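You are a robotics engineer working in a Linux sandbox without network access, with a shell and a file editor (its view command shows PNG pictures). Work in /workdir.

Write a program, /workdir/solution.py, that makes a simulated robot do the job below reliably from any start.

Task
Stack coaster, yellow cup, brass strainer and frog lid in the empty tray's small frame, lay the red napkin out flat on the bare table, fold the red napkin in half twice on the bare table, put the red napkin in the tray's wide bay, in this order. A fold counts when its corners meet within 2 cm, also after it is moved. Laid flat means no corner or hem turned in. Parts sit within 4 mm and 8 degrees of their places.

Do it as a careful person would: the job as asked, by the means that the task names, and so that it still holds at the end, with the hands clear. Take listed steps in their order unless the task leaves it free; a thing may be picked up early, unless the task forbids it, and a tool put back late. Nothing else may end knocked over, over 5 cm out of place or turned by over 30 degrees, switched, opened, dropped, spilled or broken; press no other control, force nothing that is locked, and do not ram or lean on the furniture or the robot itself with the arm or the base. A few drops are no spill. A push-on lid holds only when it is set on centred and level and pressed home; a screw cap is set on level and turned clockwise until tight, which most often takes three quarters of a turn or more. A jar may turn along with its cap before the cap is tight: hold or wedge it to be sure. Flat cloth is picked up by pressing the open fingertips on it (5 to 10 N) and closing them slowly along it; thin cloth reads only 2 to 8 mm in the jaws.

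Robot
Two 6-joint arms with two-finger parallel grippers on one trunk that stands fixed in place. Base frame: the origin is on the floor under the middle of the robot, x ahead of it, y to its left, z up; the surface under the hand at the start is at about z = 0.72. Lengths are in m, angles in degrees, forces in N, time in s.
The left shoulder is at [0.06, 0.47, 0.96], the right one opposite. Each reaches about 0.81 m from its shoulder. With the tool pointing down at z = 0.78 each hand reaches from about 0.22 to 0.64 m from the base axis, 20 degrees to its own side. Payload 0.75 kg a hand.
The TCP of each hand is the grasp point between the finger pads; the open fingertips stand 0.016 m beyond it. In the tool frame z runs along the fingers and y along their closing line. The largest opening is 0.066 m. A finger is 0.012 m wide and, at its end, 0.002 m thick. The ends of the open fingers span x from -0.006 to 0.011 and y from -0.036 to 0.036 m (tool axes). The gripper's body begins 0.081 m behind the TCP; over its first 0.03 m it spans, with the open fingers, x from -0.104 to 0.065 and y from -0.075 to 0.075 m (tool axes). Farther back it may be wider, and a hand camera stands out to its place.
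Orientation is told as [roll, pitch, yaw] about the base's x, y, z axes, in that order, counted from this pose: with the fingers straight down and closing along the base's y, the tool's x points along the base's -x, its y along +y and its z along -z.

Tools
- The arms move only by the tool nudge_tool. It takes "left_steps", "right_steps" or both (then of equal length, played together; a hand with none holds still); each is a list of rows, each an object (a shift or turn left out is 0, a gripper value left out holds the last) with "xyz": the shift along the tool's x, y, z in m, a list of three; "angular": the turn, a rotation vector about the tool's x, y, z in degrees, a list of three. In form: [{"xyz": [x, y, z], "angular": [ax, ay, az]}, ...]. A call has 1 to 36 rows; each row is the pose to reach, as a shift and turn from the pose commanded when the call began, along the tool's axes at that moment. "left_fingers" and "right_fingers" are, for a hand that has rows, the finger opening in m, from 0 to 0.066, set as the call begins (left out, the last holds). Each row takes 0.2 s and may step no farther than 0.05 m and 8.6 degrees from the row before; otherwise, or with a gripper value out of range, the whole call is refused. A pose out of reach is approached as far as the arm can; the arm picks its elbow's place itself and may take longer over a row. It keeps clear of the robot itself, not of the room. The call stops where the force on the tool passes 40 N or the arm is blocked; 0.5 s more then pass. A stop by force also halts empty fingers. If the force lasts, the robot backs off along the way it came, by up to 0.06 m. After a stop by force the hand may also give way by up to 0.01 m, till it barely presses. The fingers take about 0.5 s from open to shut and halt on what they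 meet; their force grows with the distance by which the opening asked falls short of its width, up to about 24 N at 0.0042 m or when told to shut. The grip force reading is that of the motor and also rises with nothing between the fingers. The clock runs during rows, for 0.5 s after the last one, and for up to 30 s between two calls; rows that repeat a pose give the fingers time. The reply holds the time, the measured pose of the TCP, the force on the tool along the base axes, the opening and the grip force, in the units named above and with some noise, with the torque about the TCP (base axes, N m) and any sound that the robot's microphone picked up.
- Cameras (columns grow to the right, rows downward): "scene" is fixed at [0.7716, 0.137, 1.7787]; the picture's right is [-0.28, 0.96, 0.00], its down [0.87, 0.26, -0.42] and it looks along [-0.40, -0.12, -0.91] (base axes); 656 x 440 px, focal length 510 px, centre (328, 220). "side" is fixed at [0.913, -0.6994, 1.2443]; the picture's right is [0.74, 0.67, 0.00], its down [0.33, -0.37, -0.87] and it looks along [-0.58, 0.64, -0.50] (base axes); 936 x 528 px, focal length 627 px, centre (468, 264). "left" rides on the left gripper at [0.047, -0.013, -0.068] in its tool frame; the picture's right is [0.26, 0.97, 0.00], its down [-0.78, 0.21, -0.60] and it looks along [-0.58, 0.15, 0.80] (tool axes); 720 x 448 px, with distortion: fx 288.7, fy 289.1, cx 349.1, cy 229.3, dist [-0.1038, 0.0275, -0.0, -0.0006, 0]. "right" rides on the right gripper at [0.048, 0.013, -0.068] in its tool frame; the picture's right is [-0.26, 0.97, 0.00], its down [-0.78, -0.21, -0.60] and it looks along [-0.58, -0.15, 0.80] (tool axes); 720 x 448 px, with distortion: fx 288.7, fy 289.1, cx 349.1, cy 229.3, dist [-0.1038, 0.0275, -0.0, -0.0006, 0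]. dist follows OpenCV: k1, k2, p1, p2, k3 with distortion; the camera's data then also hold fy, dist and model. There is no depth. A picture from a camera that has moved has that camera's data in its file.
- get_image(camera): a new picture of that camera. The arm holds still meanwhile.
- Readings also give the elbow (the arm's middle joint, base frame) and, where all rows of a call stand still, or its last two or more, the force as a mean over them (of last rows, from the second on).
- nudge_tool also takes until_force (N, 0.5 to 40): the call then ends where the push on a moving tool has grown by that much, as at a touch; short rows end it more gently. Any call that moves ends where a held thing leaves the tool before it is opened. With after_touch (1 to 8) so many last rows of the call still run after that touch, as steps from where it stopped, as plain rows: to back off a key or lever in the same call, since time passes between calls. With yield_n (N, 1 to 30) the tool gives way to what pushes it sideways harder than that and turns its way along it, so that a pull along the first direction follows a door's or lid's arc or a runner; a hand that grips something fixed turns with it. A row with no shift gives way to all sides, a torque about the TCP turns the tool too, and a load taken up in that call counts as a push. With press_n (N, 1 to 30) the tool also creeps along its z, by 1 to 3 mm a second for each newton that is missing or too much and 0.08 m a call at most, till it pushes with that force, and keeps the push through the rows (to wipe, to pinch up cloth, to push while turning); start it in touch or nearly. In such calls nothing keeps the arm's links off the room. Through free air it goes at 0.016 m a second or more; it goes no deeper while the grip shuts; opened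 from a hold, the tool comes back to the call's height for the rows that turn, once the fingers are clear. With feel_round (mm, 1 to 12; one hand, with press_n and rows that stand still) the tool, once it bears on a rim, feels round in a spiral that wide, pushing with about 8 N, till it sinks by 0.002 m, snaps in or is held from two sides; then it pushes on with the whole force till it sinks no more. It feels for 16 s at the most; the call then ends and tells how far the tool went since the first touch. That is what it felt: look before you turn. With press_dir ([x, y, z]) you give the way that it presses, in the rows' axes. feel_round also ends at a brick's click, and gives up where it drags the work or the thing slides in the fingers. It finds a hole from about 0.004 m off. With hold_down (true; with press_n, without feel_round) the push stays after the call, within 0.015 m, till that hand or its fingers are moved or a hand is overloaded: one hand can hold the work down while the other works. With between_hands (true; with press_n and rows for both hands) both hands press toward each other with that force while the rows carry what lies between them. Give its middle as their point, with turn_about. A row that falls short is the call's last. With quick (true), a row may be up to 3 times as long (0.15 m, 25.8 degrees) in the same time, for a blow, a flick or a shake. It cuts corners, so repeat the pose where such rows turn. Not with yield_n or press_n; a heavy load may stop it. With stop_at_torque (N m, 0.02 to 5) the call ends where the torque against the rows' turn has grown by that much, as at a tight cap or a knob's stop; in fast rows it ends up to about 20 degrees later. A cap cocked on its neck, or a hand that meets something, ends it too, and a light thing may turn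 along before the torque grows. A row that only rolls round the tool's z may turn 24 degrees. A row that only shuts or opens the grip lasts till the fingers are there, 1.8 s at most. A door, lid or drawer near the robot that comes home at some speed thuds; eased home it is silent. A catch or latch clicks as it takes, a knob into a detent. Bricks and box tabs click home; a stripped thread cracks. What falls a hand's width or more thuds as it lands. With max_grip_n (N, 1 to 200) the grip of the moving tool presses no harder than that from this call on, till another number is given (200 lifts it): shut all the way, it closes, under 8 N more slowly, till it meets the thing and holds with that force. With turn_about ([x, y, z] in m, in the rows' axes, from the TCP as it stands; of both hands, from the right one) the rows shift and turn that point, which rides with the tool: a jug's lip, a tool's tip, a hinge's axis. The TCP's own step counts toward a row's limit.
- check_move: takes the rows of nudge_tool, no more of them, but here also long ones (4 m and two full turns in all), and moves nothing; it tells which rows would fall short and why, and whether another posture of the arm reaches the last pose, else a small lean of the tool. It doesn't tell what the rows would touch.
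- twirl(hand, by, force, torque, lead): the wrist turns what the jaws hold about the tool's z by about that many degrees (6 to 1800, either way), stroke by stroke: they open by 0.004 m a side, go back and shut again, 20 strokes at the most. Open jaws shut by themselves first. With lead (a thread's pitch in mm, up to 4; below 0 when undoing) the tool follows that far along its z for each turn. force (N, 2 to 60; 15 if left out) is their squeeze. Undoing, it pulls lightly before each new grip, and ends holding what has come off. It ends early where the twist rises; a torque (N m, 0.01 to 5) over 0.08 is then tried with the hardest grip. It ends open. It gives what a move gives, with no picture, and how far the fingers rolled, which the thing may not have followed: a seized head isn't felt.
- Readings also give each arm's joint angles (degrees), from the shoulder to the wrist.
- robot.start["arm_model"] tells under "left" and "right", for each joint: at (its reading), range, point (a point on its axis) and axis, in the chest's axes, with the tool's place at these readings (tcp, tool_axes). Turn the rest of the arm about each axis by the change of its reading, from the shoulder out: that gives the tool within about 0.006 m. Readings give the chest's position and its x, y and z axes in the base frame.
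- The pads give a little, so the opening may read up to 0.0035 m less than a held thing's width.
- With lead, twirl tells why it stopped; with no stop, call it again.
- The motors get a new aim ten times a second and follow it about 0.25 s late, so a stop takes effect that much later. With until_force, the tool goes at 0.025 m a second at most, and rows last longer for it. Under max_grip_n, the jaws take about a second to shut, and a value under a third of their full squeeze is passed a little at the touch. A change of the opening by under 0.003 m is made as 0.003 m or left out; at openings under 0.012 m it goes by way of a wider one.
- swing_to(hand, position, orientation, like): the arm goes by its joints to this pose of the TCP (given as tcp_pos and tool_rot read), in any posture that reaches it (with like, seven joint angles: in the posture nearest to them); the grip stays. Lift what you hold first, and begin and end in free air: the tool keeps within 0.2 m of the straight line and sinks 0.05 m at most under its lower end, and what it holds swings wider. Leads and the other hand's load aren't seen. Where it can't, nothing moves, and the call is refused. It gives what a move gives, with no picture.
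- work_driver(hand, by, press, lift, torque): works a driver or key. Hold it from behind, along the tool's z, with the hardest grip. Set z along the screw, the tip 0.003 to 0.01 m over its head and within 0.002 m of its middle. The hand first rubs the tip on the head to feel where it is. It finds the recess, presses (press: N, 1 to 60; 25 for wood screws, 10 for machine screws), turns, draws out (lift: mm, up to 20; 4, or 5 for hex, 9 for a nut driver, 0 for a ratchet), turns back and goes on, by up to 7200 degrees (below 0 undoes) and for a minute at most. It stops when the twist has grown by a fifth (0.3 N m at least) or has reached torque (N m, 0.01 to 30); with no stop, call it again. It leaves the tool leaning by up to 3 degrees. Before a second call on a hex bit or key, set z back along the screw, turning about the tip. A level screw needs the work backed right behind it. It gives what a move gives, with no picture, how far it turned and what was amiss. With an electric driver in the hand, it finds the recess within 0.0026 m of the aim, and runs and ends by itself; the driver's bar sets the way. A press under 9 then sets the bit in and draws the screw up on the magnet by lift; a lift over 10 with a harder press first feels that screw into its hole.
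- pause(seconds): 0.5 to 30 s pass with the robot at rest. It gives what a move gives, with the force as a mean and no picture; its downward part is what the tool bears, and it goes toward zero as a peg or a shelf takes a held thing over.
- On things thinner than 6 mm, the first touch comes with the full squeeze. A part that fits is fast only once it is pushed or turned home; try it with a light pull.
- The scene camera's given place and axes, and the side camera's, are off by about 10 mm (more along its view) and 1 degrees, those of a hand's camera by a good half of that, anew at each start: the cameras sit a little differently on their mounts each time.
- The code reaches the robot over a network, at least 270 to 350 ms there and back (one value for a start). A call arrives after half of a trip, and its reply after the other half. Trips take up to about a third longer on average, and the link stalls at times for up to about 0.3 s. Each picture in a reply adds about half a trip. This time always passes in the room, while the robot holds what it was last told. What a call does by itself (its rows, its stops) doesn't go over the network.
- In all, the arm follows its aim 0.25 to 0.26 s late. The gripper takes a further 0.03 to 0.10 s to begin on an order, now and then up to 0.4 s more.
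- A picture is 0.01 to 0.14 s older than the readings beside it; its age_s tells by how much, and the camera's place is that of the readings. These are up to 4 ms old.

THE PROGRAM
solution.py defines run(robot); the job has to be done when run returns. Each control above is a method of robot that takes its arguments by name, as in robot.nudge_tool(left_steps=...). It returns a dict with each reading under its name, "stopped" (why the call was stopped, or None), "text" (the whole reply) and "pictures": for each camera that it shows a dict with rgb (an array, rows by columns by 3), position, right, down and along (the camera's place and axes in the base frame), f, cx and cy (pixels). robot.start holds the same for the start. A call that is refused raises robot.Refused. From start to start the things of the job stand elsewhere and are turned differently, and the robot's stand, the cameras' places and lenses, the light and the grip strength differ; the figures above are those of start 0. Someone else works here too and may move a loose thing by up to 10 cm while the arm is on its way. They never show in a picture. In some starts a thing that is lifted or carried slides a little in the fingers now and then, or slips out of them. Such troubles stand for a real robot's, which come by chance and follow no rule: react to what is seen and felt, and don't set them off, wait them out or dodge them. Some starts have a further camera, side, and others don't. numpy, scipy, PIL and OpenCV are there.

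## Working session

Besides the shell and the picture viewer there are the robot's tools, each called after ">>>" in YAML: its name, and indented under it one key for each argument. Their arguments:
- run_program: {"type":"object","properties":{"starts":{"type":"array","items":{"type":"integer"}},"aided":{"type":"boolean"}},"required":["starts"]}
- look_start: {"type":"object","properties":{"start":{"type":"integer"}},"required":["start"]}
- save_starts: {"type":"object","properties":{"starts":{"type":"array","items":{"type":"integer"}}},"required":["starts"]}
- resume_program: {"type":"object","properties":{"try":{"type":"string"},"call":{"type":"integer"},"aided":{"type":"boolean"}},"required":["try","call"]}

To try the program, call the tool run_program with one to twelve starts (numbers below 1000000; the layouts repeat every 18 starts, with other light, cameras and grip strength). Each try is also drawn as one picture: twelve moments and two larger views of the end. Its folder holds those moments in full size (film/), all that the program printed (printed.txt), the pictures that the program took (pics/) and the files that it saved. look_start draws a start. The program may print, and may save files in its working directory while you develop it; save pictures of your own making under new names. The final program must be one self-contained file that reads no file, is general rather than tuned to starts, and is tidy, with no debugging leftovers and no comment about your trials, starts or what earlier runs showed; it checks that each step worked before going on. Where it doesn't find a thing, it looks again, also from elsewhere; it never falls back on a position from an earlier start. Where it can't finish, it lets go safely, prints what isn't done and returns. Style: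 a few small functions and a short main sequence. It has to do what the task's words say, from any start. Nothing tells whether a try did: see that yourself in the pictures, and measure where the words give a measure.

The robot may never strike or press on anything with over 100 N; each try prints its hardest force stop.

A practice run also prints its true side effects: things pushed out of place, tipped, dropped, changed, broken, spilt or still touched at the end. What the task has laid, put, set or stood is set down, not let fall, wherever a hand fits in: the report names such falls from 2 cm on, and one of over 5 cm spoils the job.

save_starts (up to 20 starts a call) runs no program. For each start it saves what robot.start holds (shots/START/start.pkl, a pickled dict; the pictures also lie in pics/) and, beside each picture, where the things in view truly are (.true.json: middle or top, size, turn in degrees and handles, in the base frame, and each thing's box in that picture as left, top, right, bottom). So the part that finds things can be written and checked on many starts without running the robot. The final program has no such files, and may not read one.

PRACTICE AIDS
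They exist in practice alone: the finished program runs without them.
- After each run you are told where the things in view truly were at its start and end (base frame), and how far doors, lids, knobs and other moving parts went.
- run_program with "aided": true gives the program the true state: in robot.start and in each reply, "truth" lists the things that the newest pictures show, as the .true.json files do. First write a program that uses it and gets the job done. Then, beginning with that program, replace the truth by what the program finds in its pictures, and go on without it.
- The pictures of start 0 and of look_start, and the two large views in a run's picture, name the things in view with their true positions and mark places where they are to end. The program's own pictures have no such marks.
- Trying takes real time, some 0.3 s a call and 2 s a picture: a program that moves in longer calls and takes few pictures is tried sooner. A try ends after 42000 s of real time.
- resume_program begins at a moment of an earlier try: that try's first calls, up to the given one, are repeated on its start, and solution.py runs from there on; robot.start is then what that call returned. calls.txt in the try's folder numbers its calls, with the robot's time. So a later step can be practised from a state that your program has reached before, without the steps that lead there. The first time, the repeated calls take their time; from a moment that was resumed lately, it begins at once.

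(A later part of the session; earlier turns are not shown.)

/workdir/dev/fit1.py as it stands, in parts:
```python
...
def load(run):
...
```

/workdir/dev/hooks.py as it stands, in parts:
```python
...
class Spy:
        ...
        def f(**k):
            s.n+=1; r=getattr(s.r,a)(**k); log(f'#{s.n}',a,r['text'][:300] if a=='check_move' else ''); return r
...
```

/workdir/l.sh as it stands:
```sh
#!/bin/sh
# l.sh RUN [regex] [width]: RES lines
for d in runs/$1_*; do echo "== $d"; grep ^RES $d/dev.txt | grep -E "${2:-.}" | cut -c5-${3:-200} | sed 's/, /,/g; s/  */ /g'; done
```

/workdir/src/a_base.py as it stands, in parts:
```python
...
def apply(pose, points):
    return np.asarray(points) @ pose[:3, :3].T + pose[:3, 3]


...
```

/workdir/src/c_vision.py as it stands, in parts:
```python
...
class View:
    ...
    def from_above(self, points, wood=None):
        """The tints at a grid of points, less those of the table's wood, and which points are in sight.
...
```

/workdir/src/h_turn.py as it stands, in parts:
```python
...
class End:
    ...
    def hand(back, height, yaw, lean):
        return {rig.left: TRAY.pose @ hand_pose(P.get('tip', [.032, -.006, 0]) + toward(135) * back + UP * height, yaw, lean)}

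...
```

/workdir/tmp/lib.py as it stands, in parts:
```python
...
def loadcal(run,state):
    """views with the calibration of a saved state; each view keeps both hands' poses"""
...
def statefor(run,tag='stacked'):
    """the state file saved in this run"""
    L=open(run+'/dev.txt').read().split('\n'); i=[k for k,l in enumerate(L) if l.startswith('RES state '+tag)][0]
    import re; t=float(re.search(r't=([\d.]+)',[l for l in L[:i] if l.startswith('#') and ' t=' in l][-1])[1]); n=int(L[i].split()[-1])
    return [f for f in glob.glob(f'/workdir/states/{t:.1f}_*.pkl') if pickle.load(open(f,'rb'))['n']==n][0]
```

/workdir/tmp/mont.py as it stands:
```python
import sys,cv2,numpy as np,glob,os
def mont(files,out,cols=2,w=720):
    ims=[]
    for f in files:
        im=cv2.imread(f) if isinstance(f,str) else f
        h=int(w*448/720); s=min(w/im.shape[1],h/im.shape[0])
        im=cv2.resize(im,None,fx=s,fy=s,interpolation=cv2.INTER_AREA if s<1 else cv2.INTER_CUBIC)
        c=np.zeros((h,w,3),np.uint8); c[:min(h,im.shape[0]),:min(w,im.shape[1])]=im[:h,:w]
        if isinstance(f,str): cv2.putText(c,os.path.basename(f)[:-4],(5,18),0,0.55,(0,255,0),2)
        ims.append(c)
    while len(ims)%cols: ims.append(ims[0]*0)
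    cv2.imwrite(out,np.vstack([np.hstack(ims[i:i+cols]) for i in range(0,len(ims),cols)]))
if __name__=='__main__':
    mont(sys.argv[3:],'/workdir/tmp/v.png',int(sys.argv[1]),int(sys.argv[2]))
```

```bash
cd /workdir && for r in 205 206 207 208; do ./l.sh $r 'RES end 1|pinched|sight|slide|taken|far|off|RES F2' 260 | sed 's/RES//' | awk '/==/{on=1;h=$0;next} on{if(h){print h;h=""}; print} /F2/{on=0}' | grep -v "sight" | sed -E "s/ +/ /g; s/\['hd[^]]*\]//" | cut -c1-200; done
```

```text
== runs/205_start90
end 1 [459,-92] 91 [[273,-6,1],[261,0,12],[-3,-2,7],[-2,1,2]]
 pinched 0.0016 hd-88 t43>-38 [11,120,12] moved [[3,-10,0],[4,-10,0]]
 slide hd-24 t58>97 [97,49,-36] [-6,113,16] [[-4,5,6],[-1,8,1]]
 slide hd-24 t58>97 [99,47,-34] [23,113,5] [[-10,8,6],[-7,11,1]]
 slide hd0 t57>97 [83,50,-31] [24,16,1] [[0,1,26],[1,4,20]]
 taken True [0.0016,0.0019] [[-5,4,-35],[-7,-1,-30]] [26,16,116,18]
 far [472,33] c [[-3,-2,1],[-16,4,11],[-216,45,111],[-217,45,105]] tips [[-195,151,77],[-195,43,82]]  [0.0016,0.0019]
 far [470,28] c [[1,-3,1],[-10,4,13],[-93,20,120],[-96,20,115]] tips [[-74,127,100],[-81,18,86]]  [0.0016,0.0019]
 far [470,28] c [[1,-3,1],[-10,4,13],[-31,21,67],[-35,21,64]] tips [[-17,133,42],[-28,20,31]]  [0.0016,0.0019]
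 far [470,28] c [[6,-3,1],[-7,2,4],[-32,20,53],[-36,20,50]] tips [[-17,132,20],[-30,18,17]]  [0.0016,0.0019]
 off [473,28] [[2,8,1],[-2,-8,5],[-7,-44,53],[-6,-48,51]] tip [-4,-42,17]
 off [473,28] [[2,8,1],[-2,-8,6],[-10,-52,52],[-7,-54,49]] tip [-3,-41,18]
 off [473,27] [[3,7,1],[-3,-7,3],[-2,11,30],[5,8,18]] tip [-4,-2,21]
F2 True 3D 35 xy 35 [[-1,-3,1],[-6,-17,2],[4,17,1],[4,1,7]]
== runs/206_start86
end 1 [446,-59] 89 [[276,-6,1],[286,-8,7],[7,-5,9],[0,-3,7]]
 pinched 0.0027 hd-91 t40>-33 [2,107,8] moved [[3,-5,1],[3,-4,1]]
 slide hd-2 t53>128 [61,69,-10] [-3,96,17] [[-1,5,7],[-8,2,5]]
 slide hd-1 t53>128 [61,69,-7] [25,96,7] [[-1,5,8],[-8,3,7]]
 slide hd-1 t45>98 [65,45,-11] [27,24,-1] [[12,1,30],[9,-4,29]]
 taken True [0.002,0.002] [[-13,4,-32],[-17,2,-36]] [28,24,92,20]
 far [492,53] c [[-8,6,1],[-1,1,8],[-210,55,105],[-216,53,105]] tips [[-197,151,80],[-189,61,77]]  [0.002,0.002]
 far [491,56] c [[-8,5,1],[0,2,8],[-109,18,104],[-115,15,106]] tips [[-90,117,97],[-99,25,71]]  [0.002,0.002]
 far [491,56] c [[-8,5,1],[0,2,8],[-56,18,60],[-60,16,63]] tips [[-31,120,37],[-52,25,26]]  [0.002,0.002]
 far [491,56] c [[-8,5,1],[0,2,9],[-56,18,51],[-60,16,55]] tips [[-25,119,23],[-53,24,17]]  [0.002,0.002]
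 off [488,52] [[-2,-4,1],[2,4,9],[-16,-39,49],[-18,-62,50]] tip [-21,-47,17]
 off [488,52] [[-2,-4,1],[2,4,2],[1,-1,3],[3,-6,5]] tip [-19,-8,18]
F2 True 3D 10 xy 10 [[-3,-2,1],[1,6,2],[0,1,3],[2,-4,5]]
== runs/207_start82
end 1 [447,-209] 90 [[271,-6,1],[283,-9,6],[11,-7,10],[-2,-2,1]]
 pinched 0.0 hd-89 t55>-53 [0,106,21] moved [[3,-3,0],[2,-3,0]]
 taken False [0.0,0.0655] [[-7,6,78],[-2,-11,79]] False
end 1 [436,-211] 87 [[273,-2,1],[285,-5,5],[10,-7,10],[-2,-4,1]]
 pinched 0.0017 hd-92 t49>-54 [12,108,9] moved [[-5,7,-1],[4,-9,0]]
 slide hd-46 t54>89 [92,51,-40] [-10,103,17] [[1,23,4],[-1,1,1]]
 slide hd-46 t54>89 [97,49,-40] [23,103,6] [[-3,25,4],[-5,4,1]]
 slide hd-4 t54>75 [107,43,-73] [25,19,4] [[12,23,31],[2,-1,23]]
 taken True [0.0017,0.0017] [[13,4,-26],[-16,-2,-29]] [26,18,105,21]
end 1 [447,-216] 92 [[268,-7,1],[277,-10,6],[7,22,3],[-3,-2,1]]
 pinched 0.0 hd-84 t58>-52 [-7,104,56] moved [[0,0,0],[0,0,0]]
 taken False [0.0,0.0658] [[23,-5,83],[-1,-14,79]] False
F2 False 3D 280 xy 280 [[3,131,1],[6,140,6],[-16,-131,3],[8,-140,1]]
== runs/208_start119
end 1 [440,-35] 87 [[278,0,1],[282,-5,1],[9,-9,11],[-1,-8,6]]
 pinched 0.0019 hd-93 t34>-32 [15,111,7] moved [[2,-5,0],[3,-5,0]]
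 slide hd-23 t51>108 [76,47,-5] [-6,107,14] [[9,2,10],[0,3,5]]
 slide hd-23 t52>109 [75,46,-2] [24,108,5] [[7,4,10],[-2,4,6]]
 slide hd-1 t43>98 [59,41,-1] [23,17,5] [[19,1,25],[10,-2,23]]
 taken True [0.0019,0.0019] [[-7,3,-20],[-11,3,-26]] [24,17,109,17]
 far [437,109] c [[4,5,1],[8,1,1],[-213,-4,92],[-218,-5,96]] tips [[-206,105,81],[-201,1,74]]  [0.0019,0.0019]
 far [438,107] c [[-6,1,1],[-3,-4,1],[-96,19,94],[-100,18,99]] tips [[-80,126,92],[-89,23,73]]  [0.0019,0.0019]
 far [438,107] c [[-6,2,1],[-3,-4,1],[-51,17,47],[-54,15,54]] tips [[-28,128,38],[-48,21,26]]  [0.0019,0.0019]
 far [438,107] c [[-6,1,1],[-3,-4,1],[-54,16,37],[-56,14,43]] tips [[-26,127,21],[-51,19,16]]  [0.0019,0.0019]
 off [438,103] [[-3,-2,1],[3,2,1],[-11,-33,3],[-1,-32,8]] tip [0,-61,14]
 off [438,103] [[-3,-2,1],[3,2,1],[-11,-33,3],[-1,-30,7]] tip [1,-15,22]
F2 True 3D 37 xy 37 [[0,14,1],[5,18,1],[-8,-17,3],[2,-14,7]]
== runs/208_start120
end 1 [479,-7] 90 [[270,16,14],[270,-12,15],[0,-12,2],[2,-12,2]]
 pinched 0.0018 hd-91 t43>-23 [-1,102,4] moved [[-2,1,-1],[2,-6,3]]
 slide hd-26 t59>95 [94,45,-22] [-7,96,18] [[0,9,1],[8,-6,5]]
 slide hd-26 t59>95 [94,43,-20] [24,98,4] [[-1,10,1],[7,-6,4]]
 slide hd-1 t57>96 [77,48,-15] [25,16,3] [[5,5,21],[16,-7,22]]
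 taken True [0.0018,0.0018] [[3,4,-23],[-9,4,-12]] [26,16,101,20]
 far [471,87] c [[7,18,5],[0,-2,9],[-216,7,93],[-211,-5,87]] tips [[-211,105,82],[-205,4,76]]  [0.0018,0.0018]
 far [473,88] c [[3,17,6],[-10,-1,10],[-41,86,12],[-99,7,87]] tips [[-85,123,94],[-96,16,74]]  [0.0018,0.0018]
 far [471,89] c [[4,16,5],[-9,-2,8],[-37,93,10],[-55,5,37]] tips [[-30,120,36],[-54,13,24]]  [0.0018,0.0018]
 far [471,89] c [[5,17,6],[-8,-1,10],[-36,91,2],[-55,7,30]] tips [[-26,120,21],[-54,15,16]]  [0.0018,0.0018]
 off [463,87] [[-9,7,6],[9,-7,10],[-83,-36,2],[-4,-42,34]] tip [-6,-52,15]
 off [463,88] [[-9,6,5],[9,-6,8],[-83,-35,4],[-2,-5,6]] tip [-4,-6,22]
F2 True 3D 96 xy 96 [[12,16,5],[30,4,8],[-62,-25,4],[19,5,6]]
```

```bash
cd /workdir && cat tmp/ev.py; sed -n 1,75p src/c_vision.py
```

```text
import sys,glob,re
from PIL import Image,ImageDraw
import numpy as np
# ev.py RUN 'starts' 'event' 'which occurrences' camera offset cols box gamma: the picture of a camera next to log events
run,starts,ev,which,cam=sys.argv[1:6]; off=int(sys.argv[6]); cols=int(sys.argv[7]); box=eval(sys.argv[8]) if len(sys.argv)>8 else None; g=float(sys.argv[9]) if len(sys.argv)>9 else .75
ims=[]
for s in starts.split():
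    d=f'runs/{run}_start{s}'; L=open(d+'/dev.txt').read().split('\n'); F=sorted([f for f in glob.glob(d+'/pics/*.png') if '/000_' not in f],key=lambda f:int(f.split('/')[-1].split('_')[0]))
    pl=[i for i,l in enumerate(L) if re.match(r'#\d+ pic',l)]; F=F[-len(pl):]; C=[(i,f) for i,f in zip(pl,F) if re.search(cam,f.split('/')[-1])]
    E=[i for i,l in enumerate(L) if re.match(r'RES +'+ev,l)]
    for w in map(int,which.split()):
        if w>=len(E) or -w>len(E): ims.append(None); continue
        k=sum(i<E[w] for i,_ in C)-1+off; ims.append((s,C[k][1]) if 0<=k<len(C) else None)
f0=[x for x in ims if x][0][1]; b=box or (0,0,*Image.open(f0).size); w=1500//cols; h=w*(b[3]-b[1])//(b[2]-b[0]); W=Image.new('RGB',(w*cols,h*((len(ims)+cols-1)//cols)))
for i,x in enumerate(ims):
    if not x: continue
    m=Image.fromarray(((np.asarray(Image.open(x[1]).convert('RGB').crop(box).resize((w,h),Image.LANCZOS))/255.)**g*255).astype('uint8')); ImageDraw.Draw(m).text((3,3),x[0]+':'+x[1].split('/')[-1][:-4],fill=(0,255,0)); W.paste(m,(i%cols*w,i//cols*h))
W.save('tmp/v.png')


# ---------------------------------------------------------------- pictures

class Stand:
    """The scene camera's mount: its shift and turn from the given place."""

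    SPREAD = np.array([.015] * 3 + [.025] * 3)
    side = "scene"

    def __init__(self):
        self.error, self.wood = np.zeros(6), None


class View:
    """One picture, and the way between its pixels and the base frame."""

    def __init__(self, picture, mount, others=()):
        self.rgb, self.mount = np.asarray(picture["rgb"]), mount
        axes = np.array([picture["right"], picture["down"], picture["along"]]).T
        self.given = frame(Rotation.from_matrix(axes).as_matrix(), picture["position"])
        self.lens = np.array([[picture["f"], 0, picture["cx"]],
                              [0, picture.get("fy", picture["f"]), picture["cy"]], [0, 0, 1.0]])
        self.warp = np.array(picture.get("dist", np.zeros(5)), float)
        self.clear = np.ones(self.rgb.shape[:2], np.float32)
        if isinstance(mount, Arm):
            self.joints, self.width = mount.joints, mount.width
            self.given = np.linalg.inv(mount.read) @ self.given
        self.known = None
        self.mask_arms(others)
        soft = cv2.GaussianBlur(self.rgb.astype(np.float32), (0, 0), 0.7)
        logs = np.log(soft + 8)
        self.warmth = (soft[..., 0] - soft[..., 2]) / (soft.sum(2) + 10)
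        self.tints = np.dstack([logs[..., 0] - logs[..., 1], logs[..., 1] - logs[..., 2], np.log(soft.mean(2) + 8)])
        if mount.wood is None:
            tints, seen = self.from_above(grid([.36, -.4], [.7, .3], .005), wood=0)
            bright = tints[seen][tints[seen][:, 2] > np.percentile(tints[seen][:, 2], 40)]
            mount.wood = np.median(bright, 0)

    def poses(self):
        """The poses of the hand, if any, and of the camera, with the mount's errors as now known."""
        error = self.mount.error
        if self.known is None or (self.known[0] != error).any():
            hand = self.mount.true_pose(self.joints, error) if isinstance(self.mount, Arm) else np.eye(4)
            self.known = error.copy(), hand, hand @ nudged(self.given, error[-6:])
        return self.known[1:]

    hand = property(lambda self: self.poses()[0])
    pose = property(lambda self: self.poses()[1])

    def shows(self, point, within=9.0):
        """Whether a point falls on the picture; for a hand's camera, also whether it is this near."""
        near = norm(point - self.pose[:3, 3]) < within or isinstance(self.mount, Stand)
        return near and bool(np.all(np.abs(self.project(point) / self.clear.shape[::-1] - 0.5) < 0.55))

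    def mask_arms(self, others):
        """Marks the pixels that the camera's own fingers or the other arms may cover."""
        eye = self.pose[:3, 3]
        if isinstance(self.mount, Arm):
            for side in (-1, 1):
                outline = [(x, side * (self.width / 2 + y), -back) for back, x0, x1, y1 in FINGER
                           for x in (x0, x1) for y in (-.002, y1)]
                pixels = self.project(apply(self.hand, outline)).astype(np.int32)
                cv2.fillConvexPoly(self.clear, cv2.convexHull(pixels), 0)
        for arm in others:
            for ball, radius in zip(*arm.outline()):
                if (ball - eye) @ self.pose[:3, 2] > 0.5 * norm(ball - eye):
                    size = self.lens[0, 0] * (radius + 0.003) / ((ball - eye) @ self.pose[:3, 2])
                    cv2.circle(self.clear, self.project(ball).astype(int).tolist(), int(size), 0, -1)

    def without(self, *things):
        """The same picture with these things masked."""
        view = copy.copy(self)
        view.clear = self.clear.copy()
        for thing in things:
```

```bash
cd /workdir && cat > tmp/p4.py <<'EOF'
import sys,glob,re,cv2,json
import numpy as np
ims=[]
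for d in sys.argv[1:]:
    d,w=d.split(':'); d='runs/'+d; L=open(d+'/dev.txt').read().split('\n'); F=sorted([f for f in glob.glob(d+'/pics/*.png') if '/000_' not in f],key=lambda f:int(f.split('/')[-1].split('_')[0]))
    pl=[i for i,l in enumerate(L) if re.match(r'#\d+ pic',l)]; F=F[-len(pl):]; C=[(i,f) for i,f in zip(pl,F) if re.search('left|right',f.split('/')[-1])]
    E=[i for i,l in enumerate(L) if re.match(r'RES +slide',l)][int(w)]; f=[f for i,f in C if i>E][0]
    s=1 if 'right' in f else -1; im=cv2.imread(f); J=json.load(open(f[:-4]+'.json'))
    R=np.array([[-.26*s,.97,0],[-.78,-.21*s,-.6],[-.58,-.15*s,.8]]); o=np.array([.048,.013*s,-.084]); K=np.array([[J['f'],0,J['cx']],[0,J['fy'],J['cy']],[0,0,1]])
    im=((im/255.)**.6*255).astype(np.uint8)
    for side in (1,-1):
        pts=np.array([[.0025,side*.033,-b] for b in np.arange(0,.051,.01)]); px=cv2.projectPoints((pts-o)@R.T,np.zeros(3),np.zeros(3),K,np.array(J['dist']))[0][:,0]
        for p in px: cv2.circle(im,p.astype(int).tolist(),2,(0,255,0),-1)
    im=cv2.resize(im,(500,311),interpolation=cv2.INTER_AREA); cv2.putText(im,d[5:],(5,15),0,.5,(0,255,0)); ims.append(im); print(d,[l[:130] for l in L[E:] if 'taken' in l][0])
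while len(ims)%3: ims.append(0*ims[0])
cv2.imwrite('tmp/v.png',np.vstack([np.hstack(ims[i:i+3]) for i in range(0,len(ims),3)]))
EOF
python tmp/p4.py 205_start90:2 206_start86:2 207_start82:2 208_start119:2 208_start120:2 206_start86:5 208_start119:5 204_start91:5 204_start90:5
```

```text
runs/205_start90 RES  taken True [0.0016, 0.0019] [[-5, 4, -35], [-7, -1, -30]] [26, 16, 116, 18]
runs/206_start86 RES  taken True [0.002, 0.002] [[-13, 4, -32], [-17, 2, -36]] [28, 24, 92, 20]
runs/207_start82 RES  taken True [0.0017, 0.0017] [[13, 4, -26], [-16, -2, -29]] [26, 18, 105, 21]
runs/208_start119 RES  taken True [0.0019, 0.0019] [[-7, 3, -20], [-11, 3, -26]] [24, 17, 109, 17]
runs/208_start120 RES  taken True [0.0018, 0.0018] [[3, 4, -23], [-9, 4, -12]] [26, 16, 101, 20]Traceback (most recent call last):
  File "/workdir/tmp/p4.py", line 7, in <module>
    E=[i for i,l in enumerate(L) if re.match(r'RES +slide',l)][int(w)]; f=[f for i,f in C if i>E][0]
      ~~~~~~~~~~~~~~~~~~~~~~~~~~~~~~~~~~~~~~~~~~~~~~~~~~~~~~~~^^^^^^^^
IndexError: list index out of range
```

View /workdir/tmp/v.png

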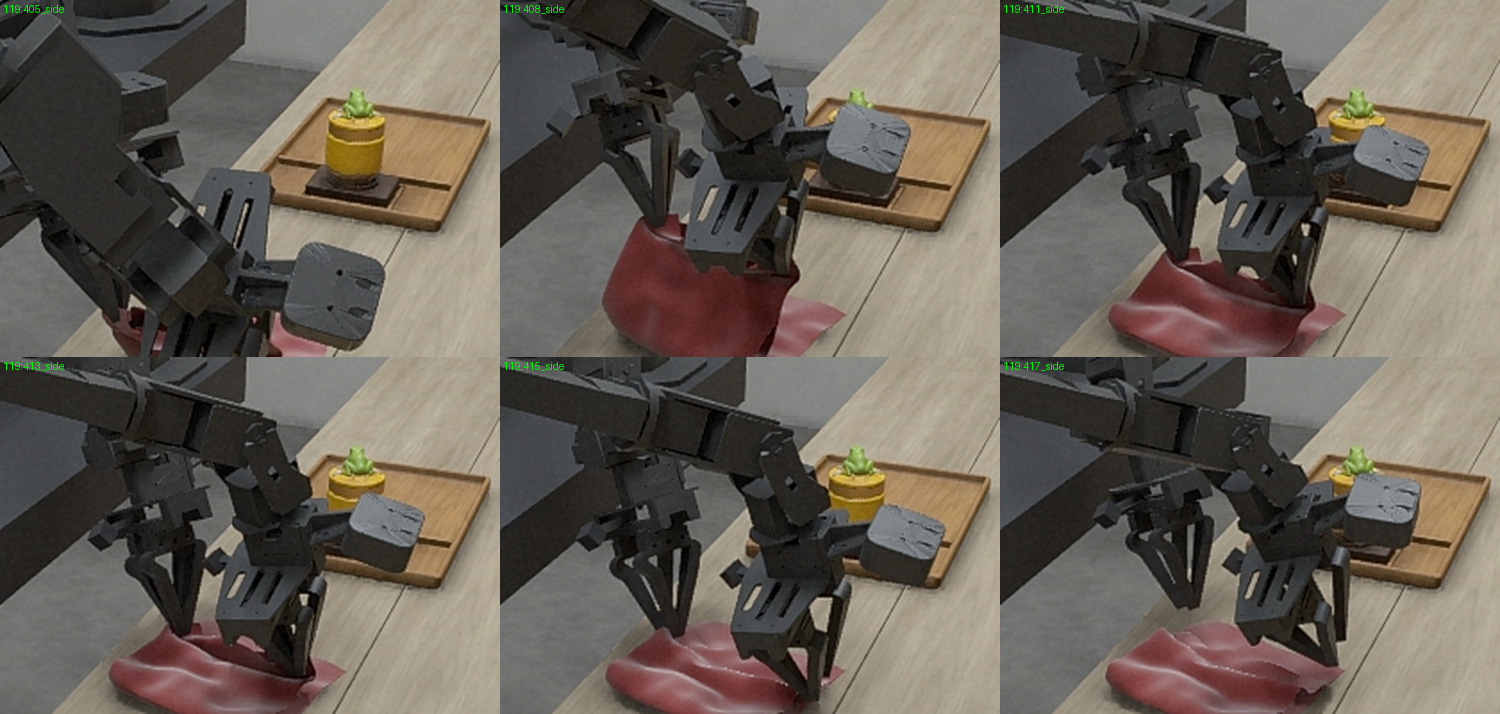

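```bash
cd /workdir && python tmp/p4.py 205_start90:2 206_start86:2 207_start82:2 208_start119:2 208_start120:2 204_start103:5 208_start119:5 204_start91:5 204_start90:5
```

```text
runs/205_start90 RES  taken True [0.0016, 0.0019] [[-5, 4, -35], [-7, -1, -30]] [26, 16, 116, 18]
runs/206_start86 RES  taken True [0.002, 0.002] [[-13, 4, -32], [-17, 2, -36]] [28, 24, 92, 20]
runs/207_start82 RES  taken True [0.0017, 0.0017] [[13, 4, -26], [-16, -2, -29]] [26, 18, 105, 21]
runs/208_start119 RES  taken True [0.0019, 0.0019] [[-7, 3, -20], [-11, 3, -26]] [24, 17, 109, 17]
runs/208_start120 RES  taken True [0.0018, 0.0018] [[3, 4, -23], [-9, 4, -12]] [26, 16, 101, 20]
runs/204_start103 RES  taken True [0.0015, 0.0023] [[-15, 2, -16], [-15, 1, 2], [11, 1, -23], [-9, 0, -3]] [24, 18, 96, 32]
runs/208_start119 RES  taken True [0.0015, 0.0019] [[-6, 3, -17], [-7, 1, -20], [5, -10, 7], [-8, -17, 8]] [26, 17, 108, 26]
runs/204_start91 RES  taken True [0.0017, 0.0019] [[-7, 1, -36], [-8, 0, -29]] [27, 18, 111, 19]
runs/204_start90 RES  taken True [0.003, 0.0021] [[-4, 5, -21], [2, 4, -7], [-10, 3, 13], [-9, 5, 12]] [26, 17, 118, 32]
```

View /workdir/tmp/v.png

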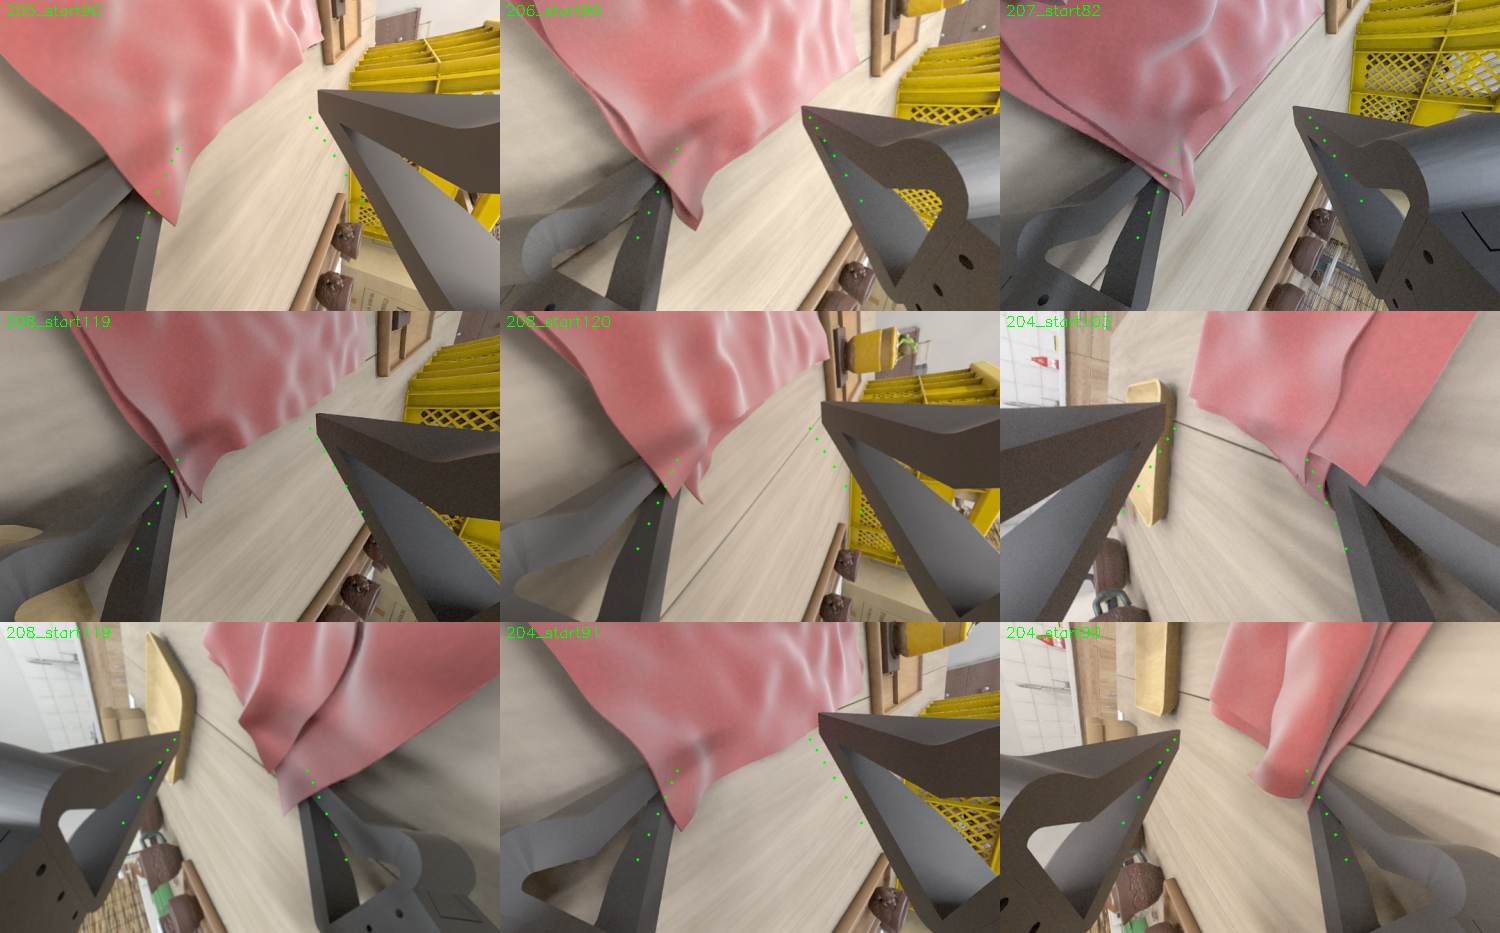

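```bash
cd /workdir && sed -n 76,112p src/c_vision.py; sed -n 20,60p tmp/lib.py; cat tmp/p3.py | head -30
```

```text
            pixels = self.project(apply(thing.pose, thing.hull * [1.1, 1.1, 1])).astype(np.int32)
            cv2.fillConvexPoly(view.clear, cv2.convexHull(pixels), 0)
        return view

    def project(self, points):
        """Pixels of points; those far outside the field of view stay far outside."""
        seen = (np.asarray(points) - self.pose[:3, 3]) @ self.pose[:3, :3]
        depth = np.maximum(seen[..., 2], 1e-3)
        x, y = seen[..., 0] / depth, seen[..., 1] / depth
        k1, k2, p1, p2, k3 = self.warp
        r = np.minimum(x * x + y * y, 4)
        gain = 1 + r * (k1 + r * (k2 + r * k3))
        u = x * gain + 2 * p1 * x * y + p2 * (r + 2 * x * x)
        v = y * gain + 2 * p2 * x * y + p1 * (r + 2 * y * y)
        return np.stack([u, v], -1) * self.lens[[0, 1], [0, 1]] + self.lens[:2, 2]

    def rays(self, pixels):
        pixels = np.asarray(pixels, float).reshape(-1, 1, 2)
        flat = cv2.undistortPointsIter(pixels, self.lens, self.warp, None, None, (3, 30, 1e-9))[:, 0]
        return unit(np.c_[flat, np.ones(len(flat))] @ self.pose[:3, :3].T)

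    def ground(self, pixels, height=0.0):
        """Where the pixels' rays meet a level plane this high over the table."""
        rays, eye = self.rays(pixels), self.pose[:3, 3]
        return eye + rays * ((TABLE + height - eye[2]) / np.minimum(rays[:, 2], -1e-3))[:, None]

    def from_above(self, points, wood=None):
        """The tints at a grid of points, less those of the table's wood, and which points are in sight.

        Tints are the logs of red over green, of green over blue and of the brightness.
        """
        pixels = self.project(points)
        return sample(self.tints, pixels) - (self.mount.wood if wood is None else wood), sample(self.clear, pixels) > .99


# A finger's outline: distance from its tip, extent along the tool's x, thickness.
FINGER = ((-.002, -.008, .008, .004), (.02, -.011, .013, .014), (.045, -.018, .018, .03), (.07, -.024, .021, .035))
    im=cv2.resize(view.rgb[...,::-1].copy(),None,fx=s,fy=s,interpolation=cv2.INTER_CUBIC) if im is None else im
    for th in things:
        p=view.project(apply(th.pose,th.hull))
        if np.abs(p).max()<3000: cv2.polylines(im,[cv2.convexHull(((p+.5)*s*16-8).astype(np.int32))],True,(0,255,0),1,cv2.LINE_AA,4)
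    return im
from mont import mont
from PIL import Image
class Fake:
    def __init__(s,start): s.start=start
def loadrun(run):
    start,P=pickle.load(open(run+'/log.pkl','rb')); rig=Rig(Fake(start)); V=[]; T={t['name']:t for t in start.get('truth',[])}
    F=sorted([f for f in glob.glob(run+'/pics/*.png') if '/000_' not in f],key=lambda f:int(f.split('/')[-1].split('_')[0]))[-len(P):]
    for (n,cam,last,pic,tr),f in zip(P,F):
        for a in rig.arms: a.note(last)
        T.update({t['name']:t for t in tr or []})
        m=rig.stand if cam=='scene' else getattr(rig,cam,None)
        if m is None: continue
        v=View({**pic,'rgb':np.array(Image.open(f).convert('RGB'))},m,[a for a in rig.arms if a is not m]); v.n=n; v.f=f; v.T=dict(T); V.append(v)
    return rig,V,T
def loadcal(run,state):
    """views with the calibration of a saved state; each view keeps both hands' poses"""
    S=pickle.load(open(state,'rb')); start,P=pickle.load(open(run+'/log.pkl','rb')); start=dict(start); start['arm_model']=S['model']; rig=Rig(Fake(start)); V=[]
    for a,e,w in zip((*rig.arms,rig.stand),S['err'],S['woods']): a.error,a.wood=e,w
    for th,p in zip(THINGS,S['poses']): th.put(p)
    rig.room.boxes,rig.room.edge=S['boxes'],S['edge']; T={}
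    F=sorted([f for f in glob.glob(run+'/pics/*.png') if '/000_' not in f],key=lambda f:int(f.split('/')[-1].split('_')[0]))[-len(P):]
    for (n,cam,last,pic,tr),f in zip(P,F):
        for a in rig.arms: a.note(last)
        T.update({t['name']:t for t in tr or []})
        m=rig.stand if cam=='scene' else getattr(rig,cam,None)
        if m is None: continue
        v=View({**pic,'rgb':np.array(Image.open(f).convert('RGB'))},m,[a for a in rig.arms if a is not m]); v.n=n; v.f=f; v.T=dict(T); v.hands=[(a.pose,a.width) for a in rig.arms]; V.append(v)
    return rig,V
def statefor(run,tag='stacked'):
    """the state file saved in this run"""
    L=open(run+'/dev.txt').read().split('\n'); i=[k for k,l in enumerate(L) if l.startswith('RES state '+tag)][0]
    import re; t=float(re.search(r't=([\d.]+)',[l for l in L[:i] if l.startswith('#') and ' t=' in l][-1])[1]); n=int(L[i].split()[-1])
    return [f for f in glob.glob(f'/workdir/states/{t:.1f}_*.pkl') if pickle.load(open(f,'rb'))['n']==n][0]
from p1 import *
run='/workdir/runs/'+sys.argv[1]; st,out=outlines(run); rig=rigof(st,int(run.split('start')[1]))
for f,d,c in out:
    o=mk(d); C=o.corners()
    if o.area>.055: print(f.split('/')[-1],lies_flat(rig.room,o),round(o.area,4),norm(C-np.roll(C,1,0)),norm(C-np.roll(C,2,0))[:2],rig.room.bare(C,0),round(heading(C[2:].sum(0)-C[:2].sum(0))),[(t:=o.tip_near(p,.008,span=16,widest=150)) and int(t.angle) for p in C],round(C[:,0].min()-rig.room.edge,3))
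```

```bash
cd /workdir && cat > tmp/p5.py <<'EOF'
import sys,re; sys.path.insert(0,'tmp')
from lib import *
def ear(view,x=-.007):
    low=-np.sign(view.hand[2,1])
    backs,across=np.meshgrid(np.arange(0,.05,.001),low*np.arange(.018,.04,.001),indexing='ij')
    t=view.from_above(apply(view.hand,np.dstack([0*backs+x,across,-backs])))[0]
    return backs[t[...,0]-t[...,1]>.2].max(initial=0)
for d in sys.argv[1:]:
    run='/workdir/runs/'+d; L=open(run+'/dev.txt').read().split('\n'); sf=[l.split()[2] for l in L if l.startswith('state file')]
    rig,V=loadcal(run,sf[0] if sf else statefor(run)); E=[i for i,l in enumerate(L) if re.match(r'RES +slide',l)][2::3]
    for e in E:
        n=int(re.match(r'#(\d+)',[l for l in L[e:] if re.match(r'#\d+ pic',l)][0])[1]); v=[v for v in V if v.n==n][0]
        print(d,v.mount.side,[round(ear(v,x)*1000) for x in (-.007,-.012)],[l[11:110] for l in L[e:] if 'taken' in l][0])
EOF
python tmp/p5.py 205_start90 206_start86 207_start82 208_start119 208_start120 204_start103 204_start91 204_start90 204_start106 203_start86 2>&1 | tail -40
```

```text
205_start90 right [42, 39] True [0.0016, 0.0019] [[-5, 4, -35], [-7, -1, -30]] [26, 16, 116, 18]
206_start86 right [49, 47] True [0.002, 0.002] [[-13, 4, -32], [-17, 2, -36]] [28, 24, 92, 20]
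207_start82 right [43, 39] True [0.0017, 0.0017] [[13, 4, -26], [-16, -2, -29]] [26, 18, 105, 21]
208_start119 right [32, 28] True [0.0019, 0.0019] [[-7, 3, -20], [-11, 3, -26]] [24, 17, 109, 17]
208_start119 left [31, 26] True [0.0015, 0.0019] [[-6, 3, -17], [-7, 1, -20], [5, -10, 7], [-8, -17, 8]] [26, 17, 108, 26]
208_start119 left [30, 25] True [0.0019, 0.0023] [[-7, 4, -22], [-6, 3, -24], [6, 1, 6], [0, 2, -3]] [26, 18, 99, 35]
208_start119 left [29, 25] False [0.0, 0.0015] [[-63, 6, 30], [-64, 8, 27], [-6, 12, 10], [-14, 14, 4]] False
208_start120 right [33, 27] True [0.0018, 0.0018] [[3, 4, -23], [-9, 4, -12]] [26, 16, 101, 20]
208_start120 left [34, 30] True [0.0018, 0.0022] [[-15, 24, -22], [-26, 2, -19], [66, -10, 1], [-19, 0, -23]] [24, 18, 86, 31]
208_start120 left [39, 35] True [0.0014, 0.0025] [[-6, -2, -31], [-2, -3, -41], [65, 7, 6], [12, 1, -48]] [25, 17, 73, 24]
204_start103 right [28, 22] True [0.0019, 0.0019] [[12, 3, -32], [-14, 2, -16]] [26, 17, 106, 20]
204_start103 left [24, 19] True [0.0015, 0.0023] [[-15, 2, -16], [-15, 1, 2], [11, 1, -23], [-9, 0, -3]] [24, 18, 96, 32]
204_start103 left [26, 21] True [0.0015, 0.0023] [[-4, 0, -16], [-6, 0, 2], [16, 6, -20], [0, 0, -2]] [26, 16, 96, 34]
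204_start103 left [27, 22] True [0.0015, 0.0023] [[-10, 2, -19], [-9, 0, 0], [15, -4, -23], [-1, 0, -3]] [25, 17, 94, 34]
204_start91 right [36, 30] True [0.0019, 0.0017] [[26, 8, -32], [17, 0, -28]] [26, 16, 113, 19]
204_start91 right [42, 38] True [0.0017, 0.0019] [[-7, 1, -36], [-8, 0, -29]] [27, 18, 111, 19]
204_start91 left [25, 16] True [0.0017, 0.0026] [[-13, -3, -2], [-13, -7, 5], [13, -5, -22], [6, -3, -3]] [26, 17, 93, 35]
204_start91 left [23, 16] False [0.0, 0.006] [[-24, 11, 2], [-20, 2, 7], [2, 21, -16], [-1, 10, 3]] False
204_start91 left [27, 21] True [0.0017, 0.0024] [[-7, -1, -10], [1, -2, 0], [18, -3, -32], [14, -18, -13]] [26, 18, 96, 33]
204_start90 right [42, 38] True [0.0018, 0.0019] [[-12, 3, -32], [-13, -1, -27]] [26, 17, 113, 17]
204_start90 left [25, 20] True [0.003, 0.0021] [[-4, 5, -21], [2, 4, -7], [-10, 3, 13], [-9, 5, 12]] [26, 17, 118, 32]
204_start106 right [41, 37] True [0.0019, 0.0019] [[2, 5, -34], [-4, 5, -30]] [25, 17, 110, 19]
204_start106 left [21, 16] True [0.0015, 0.0015] [[4, 31, -22], [9, 24, -22], [-18, -1, -9], [-19, 0, 14]] [26, 17, 131, 33]
204_start106 left [23, 17] True [0.0015, 0.0022] [[0, 30, -22], [8, 23, -23], [-22, 0, -9], [-23, -2, 15]] [26, 18, 109, 34]
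204_start106 left [14, 8] True [0.0015, 0.0019] [[6, -2, -22], [14, -2, -19], [-18, 0, -4], [-20, -3, 20]] [25, 17, 117, 34]
Traceback (most recent call last):
  File "/workdir/tmp/p5.py", line 13, in <module>
    print(d,v.mount.side,[round(ear(v,x)*1000) for x in (-.007,-.012)],[l[11:110] for l in L[e:] if 'taken' in l][0])
                                                                       ~~~~~~~~~~~~~~~~~~~~~~~~~~~~~~~~~~~~~~~~~~^^^
IndexError: list index out of range
```

```bash
cd /workdir && for r in 203 204 208; do ./l.sh $r 'grips|drawn|RES pinch |down|RES F1' 200 | sed 's/RES//' | sed -E "s/ +/ /g; s/hand \[[^]]*\] //" | tr '\n' '|' | sed 's/== runs./\n/g; s/|pinch/\n   pinch/g; s/| down/\n   down/g; s/| grips [^|]*//g' | grep -v '^[0-9_a-z]*|$' ; done | cut -c1-230
```

```text
203_start79| drawn l [14]| drawn r [1,29]| drawn l [22]| drawn r [20,6]| drawn l [16]| drawn r [0,10]| drawn l [20]| drawn r [5,9]
   down [0.33 0.026] [258] ['hd-92 t44>38','hd90 t20>64'] [0.0086,0.002]|F1 True T-B left [-5,14,8] right [10,13,4]|
203_start80| drawn l [18]| drawn r [9,13]
   down [0.33 0.03] [243] ['hd-92 t16>-41','hd-269 t37>20'] [0.0018,0.0018]|F1 True T-B left [-1,-7,5] right [3,-7,3]|
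203_start82| drawn l [10]| drawn r [16]
   down [ 0.33 -0.069] [246] ['hd-92 t37>-0','hd-270 t15>60'] [0.0017,0.0017]|F1 True T-B left [3,12,5] right [5,13,9]|
203_start86| drawn l [14,14]| drawn r [13,16]
   down [0.33 0.085] [240] ['hd-91 t14>-62','hd90 t39>25'] [0.0018,0.0018]|F1 True T-B left [2,10,6] right [2,7,2]|
203_start88| drawn l [9,16]| drawn r [11,28]| drawn l [12,14]| drawn r [6,0]| drawn l [9,20]| drawn r [20,26]| drawn l [13,16]| drawn r [11,7]
   down [ 0.33 -0.07] [243] ['hd-91 t41>-21','hd-269 t14>58'] [0.0018,0.0022]|F1 True T-B left [9,-11,9] right [0,-4,4]|

204_start103| drawn l [9,15]| drawn r [16]
   down [0.33 0.12] [233] ['hd-92 t12>-54','hd89 t39>26'] [0.0019,0.0015]|F1 True T-B left [1,-23,5] right [-20,-20,-6]|
204_start105| drawn l [17,16]| drawn r [11,27]| drawn l [13]| drawn r [13,26]| drawn l [6,18]| drawn r [11,25]|F1 False T-B left [219,-26,-3] right [259,-33,3]|
204_start106| drawn l [10,18]| drawn r [12,17]
   down [ 0.33 -0.071] [244] ['hd-90 t39>-22','hd-268 t14>61'] [0.0015,0.0015]|F1 True T-B left [-2,-7,7] right [6,-1,1]|
204_start111| drawn l [7,16]| drawn r [12]
   down [0.33 0.083] [231] ['hd-91 t13>-48','hd90 t39>25'] [0.0019,0.0019]|F1 True T-B left [-1,-17,9] right [-10,-15,2]|
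204_start90| drawn l [16]| drawn r [16]
   down [0.33 0.029] [241] ['hd-93 t28>-16','hd-269 t37>21'] [0.0018,0.0014]|F1 True T-B left [-6,-12,11] right [3,-1,5]|
204_start91| drawn l [15]| drawn r [14]
   down [0.33 0.027] [245] ['hd-90 t36>-9','hd-269 t36>20'] [0.0019,0.0019]|F1 True T-B left [1,-9,4] right [6,-4,2]|
204_start92| drawn l [6,15]| drawn r [-4,15]| drawn l [10,16]| drawn r [10,8]| drawn l [16,16]| drawn r [11,15]
   down [0.372 0.044] [234] ['hd-90 t18>-56','hd90 t34>24'] [0.0018,0.0018]|F1 False T-B left [36,-31,2] right [-9,-31,3]|

208_start119| drawn l [12]| drawn r [21]| drawn l [12]| drawn r [11]
   down [0.33 0.12] [257] ['hd-93 t41>32','hd89 t40>30'] [0.0019,0.0019]|F1 True T-B left [5,4,0] right [2,10,5]|
208_start120| drawn l [-6,11]| drawn r [26]| drawn l [13,8]| drawn r [12]
   down [0.368 0.12 ] [236] ['hd-90 t17>-61','hd-270 t38>32'] [0.0014,0.0018]|F1 True T-B left [28,0,1] right [0,-2,0]|
```

```bash
cd /workdir && for r in 203 204 208; do for d in runs/${r}_*; do if grep -q 'RES  down' $d/dev.txt; then echo ${d#runs/} $(grep 'RES laid' $d/dev.txt | tail -1 | cut -c9-56) $(grep 'RES  grips' $d/dev.txt | tail -1| cut -c11-) $(grep 'RES   st' $d/dev.txt | tail -1 | cut -c7-) $(grep 'RES  down' $d/dev.txt | sed -E 's/.*\] (\[[0-9]+\]).*/\1/') $(grep 'RES F1' $d/dev.txt | cut -c17-); fi; done; done | sed 's/, /,/g'
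```

```text
203_start79 [1,2,3,0] [274,255,267,276] [372,386] [9 [-25 20] [0,252] st [[-2,-1],[-1,-2]] [258] left [-5,14,8] right [10,13,4]
203_start80 [0,1,2,3] [271,266,269,277] [389,376] [9 [15 15] [0,249] st [[0,-1],[0,-1]] [243] left [-1,-7,5] right [3,-7,3]
203_start82 [1,2,3,0] [264,265,273,273] [371,389] [3 [ 0 15] [0,249] st [[-2,-2],[0,0]] [246] left [3,12,5] right [5,13,9]
203_start86 [1,2,3,0] [274,264,269,275] [378,388] [3 [15 15] [0,249] st [[-2,0],[-2,-1]] [240] left [2,10,6] right [2,7,2]
203_start88 [0,1,2,3] [265,256,266,272] [378,369] [1 [15 15] [0,252] st [[-1,1],[-1,0]] [243] left [9,-11,9] right [0,-4,4]
204_start103 [0,1,2,3] [264,263,272,273] [385,372] [1 [15 15] [0,243] st [[1,0],[-1,-2]] [233] left [1,-23,5] right [-20,-20,-6]
204_start106 [0,1,2,3] [268,269,275,275] [387,382] [9 [15 15] [0,251] st [[0,1],[0,-1]] [244] left [-2,-7,7] right [6,-1,1]
204_start111 [0,1,2,3] [262,262,269,271] [383,369] [1 [10 15] [0,240] st [[2,1],[0,-2]] [231] left [-1,-17,9] right [-10,-15,2]
204_start90 [0,1,2,3] [265,264,275,274] [384,378] [1 [15 15] [0,252] st [[-1,0],[-1,-1]] [241] left [-6,-12,11] right [3,-1,5]
204_start91 [0,1,2,3] [265,267,276,276] [388,378] [1 [ 5 15] [0,249] st [[0,-1],[1,0]] [245] left [1,-9,4] right [6,-4,2]
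204_start92 [0,1,2,3] [259,255,275,273] [378,371] [2 [15 15] [0,242] st [[1,1],[1,-1]] [234] left [36,-31,2] right [-9,-31,3]
208_start119 [3,0,1,2] [273,262,277,275] [376,392] [1 [-20 20] [0,248] st [[0,-2],[-1,-3]] [257] left [5,4,0] right [2,10,5]
208_start120 [1,2,3,0] [267,264,251,270] [365,379] [1 [15 20] [0,247] st [[-1,1],[0,-2]] [236] left [28,0,1] right [0,-2,0]
```

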